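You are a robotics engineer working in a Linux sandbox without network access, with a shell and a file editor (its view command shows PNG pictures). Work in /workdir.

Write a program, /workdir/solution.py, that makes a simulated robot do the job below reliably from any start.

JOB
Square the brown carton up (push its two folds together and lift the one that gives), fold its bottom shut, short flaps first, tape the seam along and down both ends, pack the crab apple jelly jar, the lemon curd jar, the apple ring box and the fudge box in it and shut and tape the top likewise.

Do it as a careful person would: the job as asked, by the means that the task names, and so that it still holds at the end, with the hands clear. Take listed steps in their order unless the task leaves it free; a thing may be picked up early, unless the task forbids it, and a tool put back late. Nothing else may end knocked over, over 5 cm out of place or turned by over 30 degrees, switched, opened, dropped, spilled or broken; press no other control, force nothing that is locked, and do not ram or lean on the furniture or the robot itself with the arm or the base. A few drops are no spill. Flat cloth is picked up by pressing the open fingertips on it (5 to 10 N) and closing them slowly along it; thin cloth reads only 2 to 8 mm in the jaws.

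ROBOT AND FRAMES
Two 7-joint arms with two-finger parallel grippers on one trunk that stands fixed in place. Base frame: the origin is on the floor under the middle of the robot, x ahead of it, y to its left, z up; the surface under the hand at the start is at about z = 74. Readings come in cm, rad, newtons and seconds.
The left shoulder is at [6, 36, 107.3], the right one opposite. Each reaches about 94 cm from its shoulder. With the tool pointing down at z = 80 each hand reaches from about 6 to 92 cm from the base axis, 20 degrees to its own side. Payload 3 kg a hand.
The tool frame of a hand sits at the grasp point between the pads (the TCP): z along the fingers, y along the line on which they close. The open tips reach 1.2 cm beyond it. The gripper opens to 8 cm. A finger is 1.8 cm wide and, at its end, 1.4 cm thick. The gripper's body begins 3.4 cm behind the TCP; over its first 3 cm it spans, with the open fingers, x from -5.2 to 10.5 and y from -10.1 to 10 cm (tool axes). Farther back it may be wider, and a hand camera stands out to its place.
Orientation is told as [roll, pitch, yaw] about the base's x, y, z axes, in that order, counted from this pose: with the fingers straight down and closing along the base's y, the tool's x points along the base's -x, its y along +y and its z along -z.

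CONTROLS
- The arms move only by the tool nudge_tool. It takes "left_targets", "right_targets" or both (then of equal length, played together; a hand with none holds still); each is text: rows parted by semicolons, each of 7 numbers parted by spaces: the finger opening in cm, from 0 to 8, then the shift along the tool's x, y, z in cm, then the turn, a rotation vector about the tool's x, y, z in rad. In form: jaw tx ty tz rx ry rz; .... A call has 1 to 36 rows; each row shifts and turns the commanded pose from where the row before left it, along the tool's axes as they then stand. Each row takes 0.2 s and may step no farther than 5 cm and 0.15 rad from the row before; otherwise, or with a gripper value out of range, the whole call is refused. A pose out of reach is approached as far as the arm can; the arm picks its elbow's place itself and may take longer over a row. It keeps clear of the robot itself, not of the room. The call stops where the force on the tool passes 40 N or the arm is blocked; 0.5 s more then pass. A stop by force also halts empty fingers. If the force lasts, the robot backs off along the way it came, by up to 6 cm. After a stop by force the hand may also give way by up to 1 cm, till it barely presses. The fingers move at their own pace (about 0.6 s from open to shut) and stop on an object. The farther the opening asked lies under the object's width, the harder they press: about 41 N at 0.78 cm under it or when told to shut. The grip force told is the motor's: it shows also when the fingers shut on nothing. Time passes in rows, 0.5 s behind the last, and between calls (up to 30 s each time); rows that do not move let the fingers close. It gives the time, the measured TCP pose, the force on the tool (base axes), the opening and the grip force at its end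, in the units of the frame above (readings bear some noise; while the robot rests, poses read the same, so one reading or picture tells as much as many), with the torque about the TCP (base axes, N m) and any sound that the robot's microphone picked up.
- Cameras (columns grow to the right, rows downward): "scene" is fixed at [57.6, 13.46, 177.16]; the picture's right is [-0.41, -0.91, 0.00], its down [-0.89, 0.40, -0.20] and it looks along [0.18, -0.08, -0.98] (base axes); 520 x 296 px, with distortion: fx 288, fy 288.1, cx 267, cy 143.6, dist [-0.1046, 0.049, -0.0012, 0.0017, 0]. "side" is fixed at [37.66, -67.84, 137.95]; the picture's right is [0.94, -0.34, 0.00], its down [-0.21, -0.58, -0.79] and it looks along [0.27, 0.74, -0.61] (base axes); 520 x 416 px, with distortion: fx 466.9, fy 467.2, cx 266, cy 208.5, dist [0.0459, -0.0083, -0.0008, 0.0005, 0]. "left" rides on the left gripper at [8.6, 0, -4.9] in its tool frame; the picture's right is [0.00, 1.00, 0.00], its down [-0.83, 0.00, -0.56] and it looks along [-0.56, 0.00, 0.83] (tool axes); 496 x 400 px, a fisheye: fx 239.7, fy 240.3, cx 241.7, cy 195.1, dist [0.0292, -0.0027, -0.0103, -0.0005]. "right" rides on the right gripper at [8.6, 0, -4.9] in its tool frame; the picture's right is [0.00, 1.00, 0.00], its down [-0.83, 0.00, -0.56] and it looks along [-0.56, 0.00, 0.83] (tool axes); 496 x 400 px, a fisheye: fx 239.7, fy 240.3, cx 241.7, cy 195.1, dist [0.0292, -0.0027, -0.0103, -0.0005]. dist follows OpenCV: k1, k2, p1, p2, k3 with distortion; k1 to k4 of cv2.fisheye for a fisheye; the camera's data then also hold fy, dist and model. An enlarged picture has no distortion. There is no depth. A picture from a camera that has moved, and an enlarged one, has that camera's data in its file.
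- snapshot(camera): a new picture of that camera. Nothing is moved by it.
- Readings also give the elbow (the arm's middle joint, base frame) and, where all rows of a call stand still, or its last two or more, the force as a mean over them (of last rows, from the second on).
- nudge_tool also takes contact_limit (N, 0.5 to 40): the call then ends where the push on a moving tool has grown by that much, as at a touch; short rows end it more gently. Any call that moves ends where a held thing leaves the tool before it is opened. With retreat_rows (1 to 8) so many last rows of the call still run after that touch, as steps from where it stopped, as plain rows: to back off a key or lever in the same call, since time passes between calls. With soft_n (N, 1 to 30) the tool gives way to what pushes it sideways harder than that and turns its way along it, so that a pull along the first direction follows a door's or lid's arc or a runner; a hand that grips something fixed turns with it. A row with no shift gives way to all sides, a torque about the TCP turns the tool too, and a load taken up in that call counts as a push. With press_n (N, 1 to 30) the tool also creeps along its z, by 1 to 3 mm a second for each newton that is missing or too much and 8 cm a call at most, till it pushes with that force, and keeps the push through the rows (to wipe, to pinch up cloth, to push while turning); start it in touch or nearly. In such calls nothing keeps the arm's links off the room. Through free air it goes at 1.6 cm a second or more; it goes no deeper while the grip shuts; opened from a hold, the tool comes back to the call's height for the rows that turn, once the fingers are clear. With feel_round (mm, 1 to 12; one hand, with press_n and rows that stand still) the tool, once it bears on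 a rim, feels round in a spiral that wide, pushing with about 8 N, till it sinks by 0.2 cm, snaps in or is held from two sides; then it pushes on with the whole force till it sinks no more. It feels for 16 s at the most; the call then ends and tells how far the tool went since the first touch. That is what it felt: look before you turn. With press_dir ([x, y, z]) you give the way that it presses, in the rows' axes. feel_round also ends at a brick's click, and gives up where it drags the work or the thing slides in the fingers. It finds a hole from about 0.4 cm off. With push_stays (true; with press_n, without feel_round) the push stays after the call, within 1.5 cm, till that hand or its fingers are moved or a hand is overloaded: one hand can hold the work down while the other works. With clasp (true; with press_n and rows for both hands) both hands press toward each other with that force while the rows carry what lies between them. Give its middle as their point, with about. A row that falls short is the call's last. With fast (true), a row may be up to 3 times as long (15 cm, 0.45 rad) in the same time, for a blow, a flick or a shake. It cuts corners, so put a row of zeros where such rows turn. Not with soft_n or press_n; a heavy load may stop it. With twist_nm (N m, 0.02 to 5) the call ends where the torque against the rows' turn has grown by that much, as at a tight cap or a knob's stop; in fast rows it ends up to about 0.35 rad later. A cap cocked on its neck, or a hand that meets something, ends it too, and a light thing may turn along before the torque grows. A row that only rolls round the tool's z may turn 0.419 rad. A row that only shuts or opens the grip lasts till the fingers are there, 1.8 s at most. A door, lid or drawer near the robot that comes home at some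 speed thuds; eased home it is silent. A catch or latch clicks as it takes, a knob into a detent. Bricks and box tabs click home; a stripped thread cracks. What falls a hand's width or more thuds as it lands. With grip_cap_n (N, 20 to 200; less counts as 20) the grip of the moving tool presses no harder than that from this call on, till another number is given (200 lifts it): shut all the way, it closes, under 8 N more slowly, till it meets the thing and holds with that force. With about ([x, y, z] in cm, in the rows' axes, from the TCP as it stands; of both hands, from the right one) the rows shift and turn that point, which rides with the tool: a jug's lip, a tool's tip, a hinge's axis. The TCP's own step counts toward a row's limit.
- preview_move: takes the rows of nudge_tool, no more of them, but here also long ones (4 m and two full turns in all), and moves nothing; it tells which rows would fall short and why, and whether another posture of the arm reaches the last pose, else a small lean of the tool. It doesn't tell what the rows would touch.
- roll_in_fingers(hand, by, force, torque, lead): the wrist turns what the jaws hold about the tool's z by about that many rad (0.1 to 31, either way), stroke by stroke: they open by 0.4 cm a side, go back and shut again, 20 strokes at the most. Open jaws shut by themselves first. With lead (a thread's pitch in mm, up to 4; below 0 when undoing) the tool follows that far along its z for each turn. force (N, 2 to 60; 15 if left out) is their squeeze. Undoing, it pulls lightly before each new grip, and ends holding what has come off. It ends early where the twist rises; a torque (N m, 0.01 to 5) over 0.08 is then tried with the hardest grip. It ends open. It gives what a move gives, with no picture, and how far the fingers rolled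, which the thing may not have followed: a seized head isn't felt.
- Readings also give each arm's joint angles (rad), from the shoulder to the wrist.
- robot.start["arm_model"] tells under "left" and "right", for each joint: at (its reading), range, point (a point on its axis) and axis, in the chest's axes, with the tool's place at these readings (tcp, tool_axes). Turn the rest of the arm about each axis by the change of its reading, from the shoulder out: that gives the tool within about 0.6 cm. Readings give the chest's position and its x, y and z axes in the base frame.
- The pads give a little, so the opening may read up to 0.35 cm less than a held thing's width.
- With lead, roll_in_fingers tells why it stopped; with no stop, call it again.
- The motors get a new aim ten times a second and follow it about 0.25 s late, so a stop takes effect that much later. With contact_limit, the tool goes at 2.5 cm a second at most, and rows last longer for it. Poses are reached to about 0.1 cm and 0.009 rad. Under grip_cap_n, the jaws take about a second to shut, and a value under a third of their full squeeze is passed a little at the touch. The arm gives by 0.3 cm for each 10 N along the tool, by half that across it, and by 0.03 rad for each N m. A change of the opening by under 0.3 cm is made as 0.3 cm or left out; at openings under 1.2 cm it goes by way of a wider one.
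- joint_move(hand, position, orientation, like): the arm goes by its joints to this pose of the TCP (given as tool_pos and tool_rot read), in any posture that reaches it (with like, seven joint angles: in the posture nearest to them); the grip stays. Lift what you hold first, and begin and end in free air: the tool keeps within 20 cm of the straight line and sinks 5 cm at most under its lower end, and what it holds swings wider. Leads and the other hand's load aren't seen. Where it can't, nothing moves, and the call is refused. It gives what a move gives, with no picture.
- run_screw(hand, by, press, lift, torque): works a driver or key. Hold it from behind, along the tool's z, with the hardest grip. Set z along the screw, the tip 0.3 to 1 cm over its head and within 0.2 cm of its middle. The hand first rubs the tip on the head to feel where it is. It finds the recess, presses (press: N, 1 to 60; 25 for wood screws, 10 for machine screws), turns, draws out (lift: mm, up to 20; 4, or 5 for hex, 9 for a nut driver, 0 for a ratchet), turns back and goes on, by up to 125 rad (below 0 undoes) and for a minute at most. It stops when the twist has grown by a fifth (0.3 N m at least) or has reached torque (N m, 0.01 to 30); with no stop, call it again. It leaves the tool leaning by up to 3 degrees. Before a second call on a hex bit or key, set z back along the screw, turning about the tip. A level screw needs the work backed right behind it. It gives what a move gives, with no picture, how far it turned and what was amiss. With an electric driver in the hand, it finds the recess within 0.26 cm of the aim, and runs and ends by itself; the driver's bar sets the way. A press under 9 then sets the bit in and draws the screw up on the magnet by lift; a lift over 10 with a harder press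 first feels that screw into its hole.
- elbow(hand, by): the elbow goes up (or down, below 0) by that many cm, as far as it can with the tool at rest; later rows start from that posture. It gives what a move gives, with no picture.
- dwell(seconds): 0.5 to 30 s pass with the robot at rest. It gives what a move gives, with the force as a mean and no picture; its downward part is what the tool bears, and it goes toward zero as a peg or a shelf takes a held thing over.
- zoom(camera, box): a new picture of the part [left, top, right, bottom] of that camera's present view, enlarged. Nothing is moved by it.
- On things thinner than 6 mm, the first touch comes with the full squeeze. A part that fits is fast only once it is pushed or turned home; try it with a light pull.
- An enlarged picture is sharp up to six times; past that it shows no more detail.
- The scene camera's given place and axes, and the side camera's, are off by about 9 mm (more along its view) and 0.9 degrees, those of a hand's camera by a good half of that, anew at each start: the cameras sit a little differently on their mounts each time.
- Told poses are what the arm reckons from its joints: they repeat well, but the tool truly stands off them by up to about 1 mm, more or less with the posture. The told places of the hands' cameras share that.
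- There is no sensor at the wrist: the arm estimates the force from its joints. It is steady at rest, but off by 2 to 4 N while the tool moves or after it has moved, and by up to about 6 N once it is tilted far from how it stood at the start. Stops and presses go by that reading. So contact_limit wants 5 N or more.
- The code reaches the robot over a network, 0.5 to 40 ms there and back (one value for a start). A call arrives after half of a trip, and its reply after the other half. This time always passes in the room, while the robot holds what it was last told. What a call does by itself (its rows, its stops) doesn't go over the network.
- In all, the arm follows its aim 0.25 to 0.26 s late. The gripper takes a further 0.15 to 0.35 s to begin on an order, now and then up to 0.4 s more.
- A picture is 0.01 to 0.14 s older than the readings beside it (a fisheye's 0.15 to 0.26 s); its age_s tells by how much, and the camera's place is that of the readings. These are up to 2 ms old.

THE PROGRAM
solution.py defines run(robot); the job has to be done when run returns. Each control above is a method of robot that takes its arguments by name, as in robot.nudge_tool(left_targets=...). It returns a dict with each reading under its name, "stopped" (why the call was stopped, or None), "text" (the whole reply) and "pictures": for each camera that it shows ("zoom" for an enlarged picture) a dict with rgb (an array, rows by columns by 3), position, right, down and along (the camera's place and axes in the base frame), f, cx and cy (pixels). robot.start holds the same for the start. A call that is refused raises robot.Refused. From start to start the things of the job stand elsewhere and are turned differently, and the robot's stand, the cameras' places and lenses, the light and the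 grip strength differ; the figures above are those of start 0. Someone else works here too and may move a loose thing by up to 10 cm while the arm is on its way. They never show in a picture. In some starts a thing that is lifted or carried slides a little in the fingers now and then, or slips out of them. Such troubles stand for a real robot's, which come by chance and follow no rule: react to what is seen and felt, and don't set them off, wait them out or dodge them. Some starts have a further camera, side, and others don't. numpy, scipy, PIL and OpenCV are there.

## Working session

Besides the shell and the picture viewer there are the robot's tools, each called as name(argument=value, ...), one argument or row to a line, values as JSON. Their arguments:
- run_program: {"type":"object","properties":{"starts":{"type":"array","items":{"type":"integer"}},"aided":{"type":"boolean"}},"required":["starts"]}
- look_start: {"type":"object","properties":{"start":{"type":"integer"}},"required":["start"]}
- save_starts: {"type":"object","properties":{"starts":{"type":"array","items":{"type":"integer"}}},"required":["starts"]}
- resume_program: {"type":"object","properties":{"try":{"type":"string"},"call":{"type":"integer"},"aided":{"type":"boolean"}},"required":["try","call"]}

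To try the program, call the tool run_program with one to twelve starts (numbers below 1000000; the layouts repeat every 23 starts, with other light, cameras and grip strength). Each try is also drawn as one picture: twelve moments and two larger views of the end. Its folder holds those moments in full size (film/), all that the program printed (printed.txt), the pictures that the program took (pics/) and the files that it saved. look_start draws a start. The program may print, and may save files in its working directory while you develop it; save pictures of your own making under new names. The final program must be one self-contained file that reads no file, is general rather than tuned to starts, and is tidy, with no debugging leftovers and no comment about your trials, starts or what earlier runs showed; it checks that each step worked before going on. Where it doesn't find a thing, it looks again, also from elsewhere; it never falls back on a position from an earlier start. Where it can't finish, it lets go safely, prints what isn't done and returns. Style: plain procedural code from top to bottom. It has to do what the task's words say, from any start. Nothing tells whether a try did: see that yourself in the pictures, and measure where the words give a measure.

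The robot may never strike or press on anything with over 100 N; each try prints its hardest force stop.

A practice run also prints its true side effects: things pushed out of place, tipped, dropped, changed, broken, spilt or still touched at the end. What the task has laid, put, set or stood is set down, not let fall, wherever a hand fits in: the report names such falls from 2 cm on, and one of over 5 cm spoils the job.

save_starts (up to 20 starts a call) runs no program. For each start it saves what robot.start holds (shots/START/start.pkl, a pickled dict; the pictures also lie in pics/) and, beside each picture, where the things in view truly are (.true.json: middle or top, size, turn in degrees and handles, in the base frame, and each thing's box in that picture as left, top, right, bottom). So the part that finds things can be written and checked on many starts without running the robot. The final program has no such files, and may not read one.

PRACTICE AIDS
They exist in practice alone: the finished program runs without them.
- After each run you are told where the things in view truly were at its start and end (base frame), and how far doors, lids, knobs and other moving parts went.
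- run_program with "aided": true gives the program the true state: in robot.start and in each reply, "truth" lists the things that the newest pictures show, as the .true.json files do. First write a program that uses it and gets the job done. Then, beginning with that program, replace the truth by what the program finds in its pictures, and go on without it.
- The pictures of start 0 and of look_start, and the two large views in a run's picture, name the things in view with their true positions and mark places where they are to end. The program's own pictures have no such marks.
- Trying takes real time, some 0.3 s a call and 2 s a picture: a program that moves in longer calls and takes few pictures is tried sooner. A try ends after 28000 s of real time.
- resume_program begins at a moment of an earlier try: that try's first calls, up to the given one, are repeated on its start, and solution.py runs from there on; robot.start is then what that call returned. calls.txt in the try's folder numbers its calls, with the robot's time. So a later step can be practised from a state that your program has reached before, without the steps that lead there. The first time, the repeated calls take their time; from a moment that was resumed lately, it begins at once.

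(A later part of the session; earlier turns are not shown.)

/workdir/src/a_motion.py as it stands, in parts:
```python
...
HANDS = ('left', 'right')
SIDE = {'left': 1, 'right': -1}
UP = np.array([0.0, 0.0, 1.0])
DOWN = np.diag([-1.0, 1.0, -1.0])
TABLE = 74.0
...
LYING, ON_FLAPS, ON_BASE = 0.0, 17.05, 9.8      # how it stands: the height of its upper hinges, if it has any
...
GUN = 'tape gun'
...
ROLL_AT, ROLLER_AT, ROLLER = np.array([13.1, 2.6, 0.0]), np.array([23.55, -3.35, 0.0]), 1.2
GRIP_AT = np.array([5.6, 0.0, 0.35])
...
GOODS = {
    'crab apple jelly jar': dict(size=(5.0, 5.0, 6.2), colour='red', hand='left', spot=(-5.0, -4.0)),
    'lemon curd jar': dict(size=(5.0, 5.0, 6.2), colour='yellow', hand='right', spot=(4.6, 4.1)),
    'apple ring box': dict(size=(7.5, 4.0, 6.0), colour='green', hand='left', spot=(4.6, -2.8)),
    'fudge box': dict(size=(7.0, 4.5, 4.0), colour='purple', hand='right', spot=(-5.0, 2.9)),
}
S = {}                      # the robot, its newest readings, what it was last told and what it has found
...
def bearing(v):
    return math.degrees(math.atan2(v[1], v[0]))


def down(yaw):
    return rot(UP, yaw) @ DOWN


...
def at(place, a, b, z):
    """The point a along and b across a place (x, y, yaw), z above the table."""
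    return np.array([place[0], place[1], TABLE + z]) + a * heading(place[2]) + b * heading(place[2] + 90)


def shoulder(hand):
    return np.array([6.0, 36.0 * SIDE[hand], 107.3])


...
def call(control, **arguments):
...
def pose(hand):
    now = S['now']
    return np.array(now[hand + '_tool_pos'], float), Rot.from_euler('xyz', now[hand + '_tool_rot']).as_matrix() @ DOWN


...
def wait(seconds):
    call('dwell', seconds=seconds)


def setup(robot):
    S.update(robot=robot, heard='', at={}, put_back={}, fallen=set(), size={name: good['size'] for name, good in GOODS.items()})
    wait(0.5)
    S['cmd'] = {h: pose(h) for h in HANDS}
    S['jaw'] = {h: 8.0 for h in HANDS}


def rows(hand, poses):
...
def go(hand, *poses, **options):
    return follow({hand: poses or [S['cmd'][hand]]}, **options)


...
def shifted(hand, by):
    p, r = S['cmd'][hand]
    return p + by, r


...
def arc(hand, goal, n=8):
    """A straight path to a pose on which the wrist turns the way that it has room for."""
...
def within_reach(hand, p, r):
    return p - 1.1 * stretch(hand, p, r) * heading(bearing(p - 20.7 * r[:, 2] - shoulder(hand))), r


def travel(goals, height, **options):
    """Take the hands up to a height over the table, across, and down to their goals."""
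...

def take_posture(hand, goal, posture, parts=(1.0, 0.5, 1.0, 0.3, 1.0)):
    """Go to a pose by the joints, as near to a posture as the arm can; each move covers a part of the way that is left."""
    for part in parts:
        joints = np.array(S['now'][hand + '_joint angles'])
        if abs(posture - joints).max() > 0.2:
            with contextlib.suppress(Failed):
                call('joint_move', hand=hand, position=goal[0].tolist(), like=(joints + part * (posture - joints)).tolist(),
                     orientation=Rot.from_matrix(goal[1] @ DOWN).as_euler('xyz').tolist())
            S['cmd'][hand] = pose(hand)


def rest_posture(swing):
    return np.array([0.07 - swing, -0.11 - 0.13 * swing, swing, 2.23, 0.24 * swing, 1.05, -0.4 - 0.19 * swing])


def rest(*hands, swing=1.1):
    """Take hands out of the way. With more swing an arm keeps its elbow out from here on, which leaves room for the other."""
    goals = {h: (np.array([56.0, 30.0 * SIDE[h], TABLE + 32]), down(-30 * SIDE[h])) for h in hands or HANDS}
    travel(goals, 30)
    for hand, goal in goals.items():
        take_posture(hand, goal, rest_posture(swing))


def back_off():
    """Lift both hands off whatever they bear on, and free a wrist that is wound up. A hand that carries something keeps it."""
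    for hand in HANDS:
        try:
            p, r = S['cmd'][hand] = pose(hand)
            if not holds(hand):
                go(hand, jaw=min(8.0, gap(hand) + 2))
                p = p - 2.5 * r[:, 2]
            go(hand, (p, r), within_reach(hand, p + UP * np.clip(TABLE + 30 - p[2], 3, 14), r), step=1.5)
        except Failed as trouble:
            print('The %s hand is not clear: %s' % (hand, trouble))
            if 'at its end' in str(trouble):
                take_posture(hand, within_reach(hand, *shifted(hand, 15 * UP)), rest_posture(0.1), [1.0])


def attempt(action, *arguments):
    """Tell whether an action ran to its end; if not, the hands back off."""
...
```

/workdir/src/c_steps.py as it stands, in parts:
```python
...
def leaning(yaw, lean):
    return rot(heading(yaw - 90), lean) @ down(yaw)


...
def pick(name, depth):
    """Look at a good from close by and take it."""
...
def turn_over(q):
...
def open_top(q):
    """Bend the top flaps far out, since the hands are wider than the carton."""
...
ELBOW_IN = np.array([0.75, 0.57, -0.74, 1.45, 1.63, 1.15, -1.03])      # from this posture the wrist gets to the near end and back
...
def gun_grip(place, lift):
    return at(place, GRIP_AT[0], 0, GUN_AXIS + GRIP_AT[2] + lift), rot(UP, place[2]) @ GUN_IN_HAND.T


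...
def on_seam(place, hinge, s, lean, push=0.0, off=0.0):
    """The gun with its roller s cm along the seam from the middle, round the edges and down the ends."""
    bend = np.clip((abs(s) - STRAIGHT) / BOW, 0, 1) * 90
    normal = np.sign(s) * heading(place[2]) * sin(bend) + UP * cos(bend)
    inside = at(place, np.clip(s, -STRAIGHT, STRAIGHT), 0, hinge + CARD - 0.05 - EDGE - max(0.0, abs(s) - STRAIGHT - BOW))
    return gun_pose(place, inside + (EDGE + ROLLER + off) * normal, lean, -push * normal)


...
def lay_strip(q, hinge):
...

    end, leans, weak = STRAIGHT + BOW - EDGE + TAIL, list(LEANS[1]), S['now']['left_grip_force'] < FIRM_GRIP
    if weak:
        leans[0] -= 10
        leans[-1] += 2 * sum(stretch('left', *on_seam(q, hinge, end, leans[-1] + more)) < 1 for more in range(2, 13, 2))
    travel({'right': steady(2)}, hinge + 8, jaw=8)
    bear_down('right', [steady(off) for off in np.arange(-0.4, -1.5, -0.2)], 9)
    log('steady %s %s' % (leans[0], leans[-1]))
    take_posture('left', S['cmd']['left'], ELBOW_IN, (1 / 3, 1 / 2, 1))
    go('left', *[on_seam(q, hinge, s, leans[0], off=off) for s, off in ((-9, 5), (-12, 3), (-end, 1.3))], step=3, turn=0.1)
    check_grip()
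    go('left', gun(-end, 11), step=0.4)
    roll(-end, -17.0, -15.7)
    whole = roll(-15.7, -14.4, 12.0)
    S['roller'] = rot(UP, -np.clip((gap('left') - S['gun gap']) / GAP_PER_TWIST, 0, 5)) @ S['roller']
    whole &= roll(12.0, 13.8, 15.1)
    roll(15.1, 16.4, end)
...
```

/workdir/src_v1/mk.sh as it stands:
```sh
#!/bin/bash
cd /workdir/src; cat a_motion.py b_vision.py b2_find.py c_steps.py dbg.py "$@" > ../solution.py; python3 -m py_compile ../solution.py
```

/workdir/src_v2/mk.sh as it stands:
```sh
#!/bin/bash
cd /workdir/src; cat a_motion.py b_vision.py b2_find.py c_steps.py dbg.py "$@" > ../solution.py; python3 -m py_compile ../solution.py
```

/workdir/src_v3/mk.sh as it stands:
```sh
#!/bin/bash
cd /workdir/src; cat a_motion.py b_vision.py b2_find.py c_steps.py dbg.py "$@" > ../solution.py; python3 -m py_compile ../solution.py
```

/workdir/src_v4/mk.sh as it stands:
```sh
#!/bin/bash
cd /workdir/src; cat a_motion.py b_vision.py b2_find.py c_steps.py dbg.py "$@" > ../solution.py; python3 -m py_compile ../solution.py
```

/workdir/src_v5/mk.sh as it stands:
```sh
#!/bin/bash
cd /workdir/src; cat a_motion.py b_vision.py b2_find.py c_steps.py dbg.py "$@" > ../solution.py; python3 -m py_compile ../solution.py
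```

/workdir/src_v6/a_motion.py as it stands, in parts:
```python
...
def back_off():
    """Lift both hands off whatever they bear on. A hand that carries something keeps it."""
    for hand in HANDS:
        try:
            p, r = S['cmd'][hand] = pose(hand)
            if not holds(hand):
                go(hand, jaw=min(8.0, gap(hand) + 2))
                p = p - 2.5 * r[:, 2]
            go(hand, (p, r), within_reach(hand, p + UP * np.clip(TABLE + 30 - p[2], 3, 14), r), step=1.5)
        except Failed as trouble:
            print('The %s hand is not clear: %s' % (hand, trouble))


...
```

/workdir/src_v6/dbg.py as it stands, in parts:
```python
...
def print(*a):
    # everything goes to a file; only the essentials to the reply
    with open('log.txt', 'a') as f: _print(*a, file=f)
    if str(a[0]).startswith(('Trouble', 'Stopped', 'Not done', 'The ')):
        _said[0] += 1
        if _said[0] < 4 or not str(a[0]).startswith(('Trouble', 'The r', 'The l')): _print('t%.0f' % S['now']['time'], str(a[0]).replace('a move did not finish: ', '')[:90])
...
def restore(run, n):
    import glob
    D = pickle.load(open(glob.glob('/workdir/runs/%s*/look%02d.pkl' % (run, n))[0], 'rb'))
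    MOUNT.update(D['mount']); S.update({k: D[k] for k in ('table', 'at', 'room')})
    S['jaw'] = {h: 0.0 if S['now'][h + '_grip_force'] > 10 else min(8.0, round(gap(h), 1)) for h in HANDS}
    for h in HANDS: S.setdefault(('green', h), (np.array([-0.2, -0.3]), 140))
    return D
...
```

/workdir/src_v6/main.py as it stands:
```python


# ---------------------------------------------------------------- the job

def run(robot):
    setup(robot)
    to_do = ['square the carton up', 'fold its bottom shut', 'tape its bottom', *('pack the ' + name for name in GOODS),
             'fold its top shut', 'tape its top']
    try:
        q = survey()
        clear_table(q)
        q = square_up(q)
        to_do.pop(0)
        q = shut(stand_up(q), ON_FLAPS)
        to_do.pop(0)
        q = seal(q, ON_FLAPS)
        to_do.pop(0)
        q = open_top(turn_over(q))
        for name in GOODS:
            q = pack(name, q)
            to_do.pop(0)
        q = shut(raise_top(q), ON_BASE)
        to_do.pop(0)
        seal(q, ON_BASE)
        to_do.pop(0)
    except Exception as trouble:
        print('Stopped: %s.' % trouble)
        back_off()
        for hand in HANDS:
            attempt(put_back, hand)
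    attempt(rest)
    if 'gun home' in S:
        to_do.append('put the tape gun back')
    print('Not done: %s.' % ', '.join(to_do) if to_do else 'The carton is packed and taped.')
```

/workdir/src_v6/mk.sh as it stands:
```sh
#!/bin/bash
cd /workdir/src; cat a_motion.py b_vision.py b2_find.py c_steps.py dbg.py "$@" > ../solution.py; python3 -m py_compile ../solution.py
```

```bash
cd /workdir; cat > src/t22.py <<'E'


def run(robot):
    setup(robot); q = restore('092_start212', 66)['found']; gun = restore('092_start212', 67)['found']
    S['carton'] = q; S['gun home'] = S['at'][GUN] = gun; S['put_back']['left'] = gun_grip(gun, 0); S['fallen'].add(GUN)
    back_off()
    R = (np.array([56.0, 30.0, TABLE + 32]), down(-30))
    def trial(stage):
        p, r = pose('left')
        print(stage, S['now']['left_joint angles'])
        print(robot.preview_move(left_targets=rows('left', [(p + 15 * UP, r)]))['text'][:400])
        for tag, goal, like in (('up like', (p + 15 * UP, r), rest_posture(0.1)), ('rest like', R, rest_posture(0.1)), ('rest', R, None)):
            try:
                reply = call('joint_move', hand='left', position=goal[0].tolist(), orientation=Rot.from_matrix(goal[1] @ DOWN).as_euler('xyz').tolist(), **({} if like is None else dict(like=like.tolist())))
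                print(tag, reply['stopped'], reply['left_joint angles'], reply['text'][:100]); S['cmd']['left'] = pose('left')
                if reply['left_joint angles'][4] > -1.5: return True
            except Failed as trouble:
                print(tag, trouble)
    rest('right')
    if trial('right away'): return
    S['roller'] = ROLLER_AT - GRIP_AT
    attempt(go, 'left', on_seam(q, ON_BASE, -8, 15, off=5), on_seam(q, ON_BASE, -10, 0, off=12))
    trial('leaned back')
E
src/mk.sh t22.py
```

```text
(no output)
```

resume_program(
  try="092_start212",
  call=574,
  aided=false,
)

```text
start 212: the program ran to its end; ended at 1213 s after 16 calls; force stops 0; side effects: parcel gun is still touched; picture: runs/095_start212/film.png
truly, at the start (base frame, cm): crab apple jelly jar middle [57.1, 5.3, 77.1], turned -129.0 degrees; brown carton inside top [68.8, -3.7, 81.8], turned -102.0 degrees; lemon curd jar middle [59.3, -34.1, 77.1], turned -142.0 degrees; apple ring box middle [69.9, 14.6, 77.0], turned -57.0 degrees; fudge box middle [67.7, -44.7, 76.0], turned 44.0 degrees; brown carton left bottom flap middle [65.5, 0.1, 74.8], turned to 0.0 degrees (shut 90.0, open 0.0); brown carton right bottom flap middle [61.0, -20.4, 74.4], turned to -0.0 degrees (shut 90.0, open 0.0); brown carton back bottom flap middle [61.2, -17.4, 75.1], turned to 0.0 degrees (shut 90.0, open 0.0); brown carton front bottom flap middle [64.4, -2.8, 74.2], turned to 0.0 degrees (shut 90.0, open 0.0); brown carton right wall middle [69.0, -22.2, 74.4], turned to 2.0 degrees (shut 90.0, open 0.0); brown carton left wall middle [73.5, -1.7, 74.8], turned to 2.0 degrees (shut 90.0, open 0.0); brown carton back wall middle [69.7, -19.3, 75.1], turned to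 178.0 degrees (shut 90.0, open 0.0); red tape gun middle [79.5, 31.4, 76.9], turned 15.0 degrees; brown carton right top flap middle [77.1, -24.0, 74.4], turned to -0.0 degrees (shut 90.0, open 0.0); brown carton left top flap middle [81.6, -3.5, 74.8], turned to 0.0 degrees (shut 90.0, open 0.0); brown carton back top flap middle [78.1, -21.1, 75.1], turned to 0.0 degrees (shut 90.0, open 0.0)
truly, at the end (base frame, cm): brown carton middle [72.2, -7.3, 79.0], turned -143.0 degrees; crab apple jelly jar middle [61.2, 42.8, 76.5], turned -7.0 degrees; apple ring box middle [69.7, 40.5, 77.0], turned 0.0 degrees; red tape gun middle [55.6, -11.2, 110.9], turned -162.0 degrees; brown carton right top flap middle [61.8, -5.4, 83.4], turned to 89.9 degrees (shut 90.0, open 0.0); brown carton back top flap middle [64.8, 1.5, 83.8], turned to 90.2 degrees (shut 90.0, open 0.0); brown carton front top flap middle [69.9, -4.3, 83.8], turned to 90.2 degrees (shut 90.0, open 0.0); brown carton right wall middle [58.8, -7.8, 79.0], turned to 87.5 degrees (shut 90.0, open 0.0); brown carton back wall middle [62.5, 4.5, 79.0], turned to 92.5 degrees (shut 90.0, open 0.0); brown carton left wall middle [75.8, 5.1, 79.0], turned to 87.5 degrees (shut 90.0, open 0.0)
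truly, parts that move: brown carton left bottom flap turns from 90 (shut) to 0 (open) degrees: 0 at the start, 0 to 0 on the way, 0 at the end; brown carton right bottom flap turns from 90 (shut) to 0 (open) degrees: -0 at the start, -0 to -0 on the way, -0 at the end; brown carton back bottom flap turns from 90 (shut) to 0 (open) degrees: 0 at the start, 0 to 0 on the way, 0 at the end; brown carton front bottom flap turns from 90 (shut) to 0 (open) degrees: 0 at the start, 0 to 90 on the way, 90 at the end; brown carton right wall turns from 90 (shut) to 0 (open) degrees: 2 at the start, 2 to 87.5 on the way, 87.5 at the end; brown carton left wall turns from 90 (shut) to 0 (open) degrees: 2 at the start, 2 to 87.5 on the way, 87.5 at the end; brown carton back wall turns from 90 (shut) to 0 (open) degrees: 178 at the start, 92.5 to 178 on the way, 92.5 at the end; brown carton right top flap turns from 90 (shut) to 0 (open) degrees: -0 at the start, -0 to 89.9 on the way, 89.9 at the end
t1201 The left hand is not clear: left hand out of reach, approached as far as the arm can: row
```

```bash
cd /workdir; cut -c1-520 runs/095_start212/log.txt
```

```text
The left hand is not clear: a move did not finish: left hand out of reach, approached as far as the arm can: row 4 (row 4: joint 6, 7 at its end (1 is at the shoulder); short by 1.1 cm and 0.017 rad)
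right away [-0.267, 0.983, 0.764, 1.318, -2.283, -0.574, 2.044]
left hand would fall short: row 1 (row 1: joint 6, 7 at its end (1 is at the shoulder); short by 13.2 cm and 0.017 rad; another posture of the arm reaches the last pose)
up like the robot refused: it found no way there; nothing moved
rest like the robot refused: it found no way there; nothing moved
rest the robot refused: it found no way there; nothing moved
leaned back [0.286, 0.264, 0.29, 1.719, -2.149, -0.284, 1.955]
left hand would fall short: row 1 (row 1: joint 6, 7 at its end (1 is at the shoulder); short by 8.2 cm and 0.0 rad; another posture of the arm reaches the last pose)
up like the robot refused: it found no way there; nothing moved
rest like the robot refused: it found no way there; nothing moved
rest the robot refused: it found no way there; nothing moved
```

```bash
cd /workdir
python3 - <<'E'
p='src/a_motion.py'; s=open(p).read()
s=s.replace("""            if 'at its end' in str(trouble):
                take_posture(hand, within_reach(hand, *shifted(hand, 15 * UP)), rest_posture(0.1), [1.0])
""","")
s=s.replace("""Lift both hands off whatever they bear on, and free a wrist that is wound up. A hand""","""Lift both hands off whatever they bear on. A hand""")
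old=s[s.index("def take_posture("):s.index("def back_off")]
new='''def take_posture(hand, posture, parts):
    """Swing the arm round its hand, as near to a posture as it can; each move covers a part of the way that is left."""
    p, r = S['cmd'][hand]
    for part in parts:
        joints = np.array(S['now'][hand + '_joint angles'])
        if abs(posture - joints).max() > 0.2:
            with contextlib.suppress(Failed):
                call('joint_move', hand=hand, position=p.tolist(), orientation=Rot.from_matrix(r @ DOWN).as_euler('xyz').tolist(),
                     like=(joints + part * (posture - joints)).tolist())
            S['cmd'][hand] = pose(hand)


def rest(*hands, swing=1.1):
    """Take hands out of the way. With more swing an arm keeps its elbow out from here on, which leaves room for the other."""
    posture = np.array([0.07 - swing, -0.11 - 0.13 * swing, swing, 2.23, 0.24 * swing, 1.05, -0.4 - 0.19 * swing])
    travel({h: (np.array([56.0, 30.0 * SIDE[h], TABLE + 32]), down(-30 * SIDE[h])) for h in hands or HANDS}, 30)
    for hand in hands or HANDS:
        take_posture(hand, posture, (1.0, 0.5, 1.0, 0.3, 1.0))


'''
s=s.replace(old,new); open(p,'w').write(s)
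p='src/c_steps.py'; s=open(p).read()
s=s.replace("take_posture('left', S['cmd']['left'], ELBOW_IN,","take_posture('left', ELBOW_IN,"); open(p,'w').write(s)
m=open('src/main.py').read()
m=m.replace("        q = open_top(turn_over(q))\n","        q = open_top(turn_over(q))\n        for name in list(GOODS)[:2]: attempt(tip, name)\n")
m+='''

def tip(name):
    hand = GOODS[name]['hand']; rest()
    back, grip, lean = pick(name, 0.7)
    spot = S['at'][name]; yaw = bearing(at(spot, 0, 0, 0) - shoulder(hand)) + (S['now']['time'] * 37 % 60 - 30)
    go(hand, (at([*spot[:2], yaw], 0, 0, 12), S['cmd'][hand][1]))
    go(hand, *arc(hand, (at([*spot[:2], yaw], -2, 0, 7.5), leaning(yaw, 65))))
    go(hand, jaw=8); wait(1.0)
    go(hand, shifted(hand, 12 * UP))
    print('TIPPED', name)
'''
open('src/t23.py','w').write(m)
E
src/mk.sh t23.py
```

```text
(no output)
```

run_program(
  starts=[212,214,221],
  aided=true,
)

```text
start 212: the program ran to its end; ended at 1132 s after 534 calls; force stops 0; side effects: none; picture: runs/096_start212/film.png
truly, at the start (base frame, cm): crab apple jelly jar middle [57.1, 5.3, 77.1], turned -129.0 degrees; brown carton inside top [68.8, -3.7, 81.8], turned -102.0 degrees; lemon curd jar middle [59.3, -34.1, 77.1], turned -142.0 degrees; apple ring box middle [69.9, 14.6, 77.0], turned -57.0 degrees; fudge box middle [67.7, -44.7, 76.0], turned 44.0 degrees; brown carton left bottom flap middle [65.5, 0.1, 74.8], turned to 0.0 degrees (shut 90.0, open 0.0); brown carton right bottom flap middle [61.0, -20.4, 74.4], turned to -0.0 degrees (shut 90.0, open 0.0); brown carton back bottom flap middle [61.2, -17.4, 75.1], turned to 0.0 degrees (shut 90.0, open 0.0); brown carton front bottom flap middle [64.4, -2.8, 74.2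], turned to 0.0 degrees (shut 90.0, open 0.0); brown carton right wall middle [69.0, -22.2, 74.4], turned to 2.0 degrees (shut 90.0, open 0.0); brown carton left wall middle [73.5, -1.7, 74.8], turned to 2.0 degrees (shut 90.0, open 0.0); brown carton back wall middle [69.7, -19.3, 75.1], turned to 178.0 degrees (shut 90.0, open 0.0); red tape gun middle [79.5, 31.4, 76.9], turned 15.0 degrees; brown carton right top flap middle [77.1, -24.0, 74.4], turned to -0.0 degrees (shut 90.0, open 0.0); brown carton left top flap middle [81.6, -3.5, 74.8], turned to 0.0 degrees (shut 90.0, open 0.0); brown carton back top flap middle [78.1, -21.1, 75.1], turned to 0.0 degrees (shut 90.0, open 0.0)
truly, at the end (base frame, cm): brown carton middle [74.0, -6.0, 79.0], turned -141.0 degrees; crab apple jelly jar middle [67.6, -6.9, 77.8], turned -115.0 degrees; brown carton inside top [69.1, -0.1, 74.8], turned -141.0 degrees; lemon curd jar middle [69.7, 5.7, 77.2], turned 129.0 degrees; apple ring box middle [74.5, 0.4, 77.7], turned -51.0 degrees; fudge box middle [63.1, -1.4, 76.7], turned 129.0 degrees; brown carton right top flap middle [63.5, -4.5, 83.4], turned to 89.9 degrees (shut 90.0, open 0.0); brown carton right wall middle [60.6, -7.1, 79.0], turned to 87.5 degrees (shut 90.0, open 0.0); brown carton back top flap middle [66.2, 2.5, 83.8], turned to 90.2 degrees (shut 90.0, open 0.0); brown carton back wall middle [63.8, 5.4, 79.0], turned to 92.5 degrees (shut 90.0, open 0.0); brown carton front top flap middle [71.6, -3.1, 83.8], turned to 90.2 degrees (shut 90.0, open 0.0); brown carton left top flap middle [74.3, 3.9, 83.4], turned to 89.9 degrees (shut 90.0, open 0.0); red tape gun middle [81.1, 31.6, 76.9], turned 17.0 degrees; brown carton right bottom flap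 middle [63.5, -4.5, 74.5], turned to 89.7 degrees (shut 90.0, open 0.0); brown carton left wall middle [77.1, 6.5, 79.0], turned to 87.5 degrees (shut 90.0, open 0.0); brown carton back bottom flap middle [66.2, 2.5, 74.2], turned to 90.0 degrees (shut 90.0, open 0.0)
truly, parts that move: brown carton left bottom flap turns from 90 (shut) to 0 (open) degrees: 0 at the start, 0 to 115.2 on the way, 89.7 at the end; brown carton right bottom flap turns from 90 (shut) to 0 (open) degrees: -0 at the start, -0 to 116.5 on the way, 89.7 at the end; brown carton back bottom flap turns from 90 (shut) to 0 (open) degrees: 0 at the start, -1.4 to 90.3 on the way, 90 at the end; brown carton front bottom flap turns from 90 (shut) to 0 (open) degrees: 0 at the start, -4.5 to 90.3 on the way, 90 at the end; brown carton right wall turns from 90 (shut) to 0 (open) degrees: 2 at the start, 2 to 135 on the way, 87.5 at the end; brown carton left wall turns from 90 (shut) to 0 (open) degrees: 2 at the start, 2 to 135 on the way, 87.5 at the end; brown carton back wall turns from 90 (shut) to 0 (open) degrees: 178 at the start, 45 to 178 on the way, 92.5 at the end; brown carton right top flap turns from 90 (shut) to 0 (open) degrees: -0 at the start, -125 to 105.2 on the way, 89.9 at the end
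t631 Trouble: left hand out of reach, approached as far as the arm can: row 16 (row 16: joint 5
t1132 The carton is packed and taped.

start 214: the program ran to its end; ended at 1382 s after 656 calls; force stops 1, the hardest at 45 N; side effects: none; picture: runs/096_start214/film.png
truly, at the start (base frame, cm): brown carton middle [71.0, 1.0, 74.2], turned -80.0 degrees; crab apple jelly jar middle [59.2, 18.8, 77.1], turned -79.0 degrees; brown carton inside top [66.9, 0.3, 81.8], turned -80.0 degrees; lemon curd jar middle [84.0, -28.2, 77.1], turned 51.0 degrees; apple ring box middle [69.8, 17.9, 77.0], turned 44.0 degrees; fudge box middle [71.9, -42.3, 76.0], turned 120.0 degrees; brown carton right bottom flap middle [66.0, -18.1, 74.4], turned to -0.0 degrees (shut 90.0, open 0.0); brown carton left bottom flap middle [62.4, 2.6, 74.8], turned to 0.0 degrees (shut 90.0, open 0.0); brown carton back bottom flap middle [65.1, -15.2, 75.1], turned to 0.0 degrees (shut 90.0, open 0.0); brown carton left wall middle [70.5, 4.0, 74.8], turned to 2.0 degrees (shut 90.0, open 0.0); brown carton front bottom flap middle [62.5, -0.4, 74.2], turned to 0.0 degrees (shut 90.0, open 0.0); brown carton right wall middle [74.1, -16.7, 74.4], turned to 2.0 degrees (shut 90.0, open 0.0); red tape gun middle [77.1, 35.1, 76.9], turned -22.0 degrees; brown carton back wall middle [73.6, -13.7, 75.1], turned to 178.0 degrees (shut 90.0, open 0.0); brown carton left top flap middle [78.6, 5.4, 74.8], turned to 0.0 degrees (shut 90.0, open 0.0)
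truly, at the end (base frame, cm): brown carton middle [74.0, -5.8, 79.0], turned -139.0 degrees; crab apple jelly jar middle [67.8, -6.8, 77.8], turned -88.0 degrees; brown carton inside top [68.9, -0.1, 74.8], turned -139.0 degrees; lemon curd jar middle [69.3, 6.0, 77.8], turned -169.0 degrees; apple ring box middle [74.3, 0.6, 77.7], turned -49.0 degrees; fudge box middle [62.8, -1.4, 76.7], turned -49.0 degrees; brown carton right top flap middle [63.4, -4.7, 83.4], turned to 89.7 degrees (shut 90.0, open 0.0); brown carton right wall middle [60.7, -7.3, 79.0], turned to 87.5 degrees (shut 90.0, open 0.0); brown carton back top flap middle [65.9, 2.4, 83.8], turned to 89.9 degrees (shut 90.0, open 0.0); brown carton back wall middle [63.4, 5.3, 79.0], turned to 92.5 degrees (shut 90.0, open 0.0); brown carton front top flap middle [71.5, -2.9, 83.8], turned to 90.0 degrees (shut 90.0, open 0.0); brown carton left top flap middle [73.9, 4.2, 83.4], turned to 89.7 degrees (shut 90.0, open 0.0); red tape gun middle [78.8, 33.9, 76.9], turned -19.0 degrees; brown carton right bottom flap middle [63.4, -4.7, 74.5], turned to 89.7 degrees (shut 90.0, open 0.0); brown carton left wall middle [76.7, 6.8, 79.0], turned to 87.5 degrees (shut 90.0, open 0.0); brown carton back bottom flap middle [65.9, 2.4, 74.2], turned to 90.0 degrees (shut 90.0, open 0.0)
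truly, parts that move: brown carton right bottom flap turns from 90 (shut) to 0 (open) degrees: -0 at the start, -0 to 117.4 on the way, 89.7 at the end; brown carton left bottom flap turns from 90 (shut) to 0 (open) degrees: 0 at the start, 0 to 113.1 on the way, 89.7 at the end; brown carton back bottom flap turns from 90 (shut) to 0 (open) degrees: 0 at the start, -1.5 to 90.3 on the way, 90 at the end; brown carton left wall turns from 90 (shut) to 0 (open) degrees: 2 at the start, 2 to 135 on the way, 87.5 at the end; brown carton front bottom flap turns from 90 (shut) to 0 (open) degrees: 0 at the start, -0.8 to 90.3 on the way, 90 at the end; brown carton right wall turns from 90 (shut) to 0 (open) degrees: 2 at the start, 2 to 135 on the way, 87.5 at the end; brown carton back wall turns from 90 (shut) to 0 (open) degrees: 178 at the start, 45 to 178 on the way, 92.5 at the end; brown carton left top flap turns from 90 (shut) to 0 (open) degrees: 0 at the start, -123.7 to 102.2 on the way, 89.7 at the end
t96 Trouble: the lemon curd jar is not between the fingers
t483 Trouble: stopped in row 11 (left hand): the held thing left the tool; the commanded pose i
t813 Trouble: left hand out of reach, approached as far as the arm can: row 16 (row 16: joint 5
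t1382 The carton is packed and taped.

start 221: the program ran to its end; ended at 1190 s after 554 calls; force stops 0; side effects: none; picture: runs/096_start221/film.png
truly, at the start (base frame, cm): brown carton middle [68.2, 9.7, 74.2], turned -92.0 degrees; crab apple jelly jar middle [61.6, 25.5, 77.1], turned -126.0 degrees; brown carton inside top [64.0, 9.8, 81.8], turned -92.0 degrees; lemon curd jar middle [62.1, -27.3, 77.1], turned 160.0 degrees; apple ring box middle [74.7, 27.7, 77.0], turned 25.0 degrees; fudge box middle [73.3, -29.7, 76.0], turned 82.0 degrees; brown carton right bottom flap middle [59.3, -8.0, 74.4], turned to -0.0 degrees (shut 90.0, open 0.0); brown carton right wall middle [67.5, -8.3, 74.4], turned to 2.0 degrees (shut 90.0, open 0.0); brown carton back bottom flap middle [59.0, -5.0, 75.1], turned to 0.0 degrees (shut 90.0, open 0.0); brown carton back wall middle [67.6, -5.3, 75.1], turned to 178.0 degrees (shut 90.0, open 0.0); brown carton left bottom flap middle [60.1, 13.0, 74.8], turned to 0.0 degrees (shut 90.0, open 0.0); brown carton right top flap middle [75.8, -8.6, 74.4], turned to -0.0 degrees (shut 90.0, open 0.0); brown carton front bottom flap middle [59.6, 10.0, 74.2], turned to 0.0 degrees (shut 90.0, open 0.0); brown carton back top flap middle [76.3, -5.6, 75.1], turned to 0.0 degrees (shut 90.0, open 0.0); brown carton left wall middle [68.3, 12.7, 74.8], turned to 2.0 degrees (shut 90.0, open 0.0)
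truly, at the end (base frame, cm): brown carton middle [72.8, -6.6, 79.0], turned -143.0 degrees; crab apple jelly jar middle [66.4, -6.6, 77.2], turned -52.0 degrees; brown carton inside top [68.3, -0.5, 74.8], turned -143.0 degrees; lemon curd jar middle [69.3, 5.0, 77.2], turned 128.0 degrees; apple ring box middle [73.4, 0.1, 77.7], turned -53.0 degrees; fudge box middle [62.3, -1.5, 76.7], turned 127.0 degrees; brown carton right top flap middle [62.4, -4.7, 83.4], turned to 89.7 degrees (shut 90.0, open 0.0); brown carton right wall middle [59.4, -7.1, 79.0], turned to 87.5 degrees (shut 90.0, open 0.0); brown carton back top flap middle [65.4, 2.2, 83.8], turned to 89.9 degrees (shut 90.0, open 0.0); brown carton back wall middle [63.1, 5.3, 79.0], turned to 92.5 degrees (shut 90.0, open 0.0); brown carton front top flap middle [70.6, -3.6, 83.8], turned to 90.0 degrees (shut 90.0, open 0.0); red tape gun middle [76.0, 42.8, 76.9], turned -11.0 degrees; brown carton left top flap middle [73.6, 3.3, 83.4], turned to 89.7 degrees (shut 90.0, open 0.0); brown carton right bottom flap middle [62.4, -4.7, 74.5], turned to 89.7 degrees (shut 90.0, open 0.0); brown carton left wall middle [76.5, 5.8, 79.0], turned to 87.5 degrees (shut 90.0, open 0.0); brown carton back bottom flap middle [65.4, 2.2, 74.2], turned to 90.0 degrees (shut 90.0, open 0.0)
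truly, parts that move: brown carton right bottom flap turns from 90 (shut) to 0 (open) degrees: -0 at the start, -0 to 116.5 on the way, 89.7 at the end; brown carton right wall turns from 90 (shut) to 0 (open) degrees: 2 at the start, 2 to 135 on the way, 87.5 at the end; brown carton back bottom flap turns from 90 (shut) to 0 (open) degrees: 0 at the start, -1.5 to 90.3 on the way, 90 at the end; brown carton back wall turns from 90 (shut) to 0 (open) degrees: 178 at the start, 45 to 178 on the way, 92.5 at the end; brown carton left bottom flap turns from 90 (shut) to 0 (open) degrees: 0 at the start, 0 to 113.9 on the way, 89.7 at the end; brown carton right top flap turns from 90 (shut) to 0 (open) degrees: -0 at the start, -124.7 to 102.1 on the way, 89.7 at the end; brown carton front bottom flap turns from 90 (shut) to 0 (open) degrees: 0 at the start, -0.8 to 90.3 on the way, 90 at the end; brown carton back top flap turns from 90 (shut) to 0 (open) degrees: 0 at the start, -124.7 to 90.3 on the way, 89.9 at the end
t30 Trouble: stopped in row 4 (left hand): the held thing left the tool; the commanded pose is
t100 Trouble: the fudge box is not between the fingers
t135 Trouble: stopped in row 6 (right hand): the held thing left the tool; the commanded pose i
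t1190 The carton is packed and taped.
```

```bash
cd /workdir; ls runs | tail -20; wc -l src/*.py; cat src/final.sh; cat src/mk.sh
```

```text
091_start205
091_start211
092_start212
092_start213
092_start214
092_start215
092_start216
092_start217
092_start218
092_start219
092_start220
092_start221
092_start222
092_start223
093_start212
094_start212
095_start212
096_start212
096_start214
096_start221
   313 src/a_motion.py
   300 src/b2_find.py
   246 src/b_vision.py
   807 src/c_steps.py
   137 src/dbg.py
    34 src/main.py
    13 src/t1.py
    10 src/t10.py
    28 src/t11.py
     9 src/t12.py
    25 src/t13.py
    51 src/t14.py
    46 src/t15.py
    48 src/t16.py
    15 src/t17.py
    22 src/t18.py
    10 src/t19.py
    14 src/t2.py
    23 src/t20.py
    29 src/t21.py
    23 src/t22.py
    46 src/t23.py
    16 src/t3.py
    16 src/t4.py
    11 src/t5.py
    12 src/t6.py
    19 src/t7.py
    19 src/t8.py
    10 src/t9.py
  2352 total
#!/bin/bash
# the clean build: no dbg.py, no log lines
cd /workdir/src; cat a_motion.py b_vision.py b2_find.py c_steps.py main.py | grep -v -E '^\s*g?log\(|# DEV' > /workdir/solution.py
cd /workdir; python3 - <<'P'
import re,ast
s=open('solution.py').read()
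s=re.sub(r'\n+(# -{20,})', r'\n\n\n\1', s); s=re.sub(r'\n{4,}', '\n\n\n', s).rstrip()+'\n'
open('solution.py','w').write(s); ast.parse(s); print(len(s.split('\n')),'lines, longest',max(map(len,s.split('\n'))))
P
#!/bin/bash
cd /workdir/src; cat a_motion.py b_vision.py b2_find.py c_steps.py dbg.py "$@" > ../solution.py; python3 -m py_compile ../solution.py
```

```bash
cd /workdir; for s in 212 214 221; do echo == $s; grep -n -i -E "stop|force|refus|slip|hub" runs/096_start$s/log.txt | head -30; done
```

```text
== 212
47:hub [0.12  0.065 0.25 ] first [0.12  0.185 0.25 ]
53:hub [0.12  0.125 0.12 ] first [0.12  0.185 0.25 ]
116:hub [0.12  0.125 0.   ] first [0.    0.125 0.   ]
122:hub [0.12  0.065 0.   ] first [0.    0.125 0.   ]
== 214
51:hub [0.25  0.125 0.   ] first [0.25 0.   0.  ]
57:hub [0.25  0.125 0.   ] first [0.25 0.   0.  ]
67:  stopped t483 stopped in row 11 (left hand): the held thing left the tool; the commanded pose is now the measured one
68:Trouble: a move did not finish: stopped in row 11 (left hand): the held thing left the tool; the commanded pose is now the measured one
116:  stopped t842 stopped in row 16 (right hand): the force on the tool passed its limit at 45 N (the readings are from after the stop); the commanded pose is now the measured one
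117:Trouble: a move did not finish: stopped in row 16 (right hand): the force on the tool passed its limit at 45 N (the readings are from after the stop); the commanded pose is now the measured one
142:  stopped t1030 stopped in row 2 (right hand): the held thing left the tool; the commanded pose is now the measured one
143:Trouble: a move did not finish: stopped in row 2 (right hand): the held thing left the tool; the commanded pose is now the measured one
162:hub [0.13  0.125 0.   ] first [0.13 0.   0.  ]
168:hub [0.12  0.125 0.   ] first [0.13 0.   0.  ]
== 221
12:  stopped t30 stopped in row 4 (left hand): the held thing left the tool; the commanded pose is now the measured one
13:Trouble: a move did not finish: stopped in row 4 (left hand): the held thing left the tool; the commanded pose is now the measured one
31:  stopped t135 stopped in row 6 (right hand): the held thing left the tool; the commanded pose is now the measured one
32:Trouble: a move did not finish: stopped in row 6 (right hand): the held thing left the tool; the commanded pose is now the measured one
57:hub [0.    0.065 0.12 ] first [0.   0.19 0.12]
63:hub [0.    0.065 0.   ] first [0.   0.19 0.12]
126:hub [0.12  0.185 0.   ] first [0.12  0.185 0.25 ]
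132:hub [0.12  0.185 0.   ] first [0.12  0.185 0.25 ]
```

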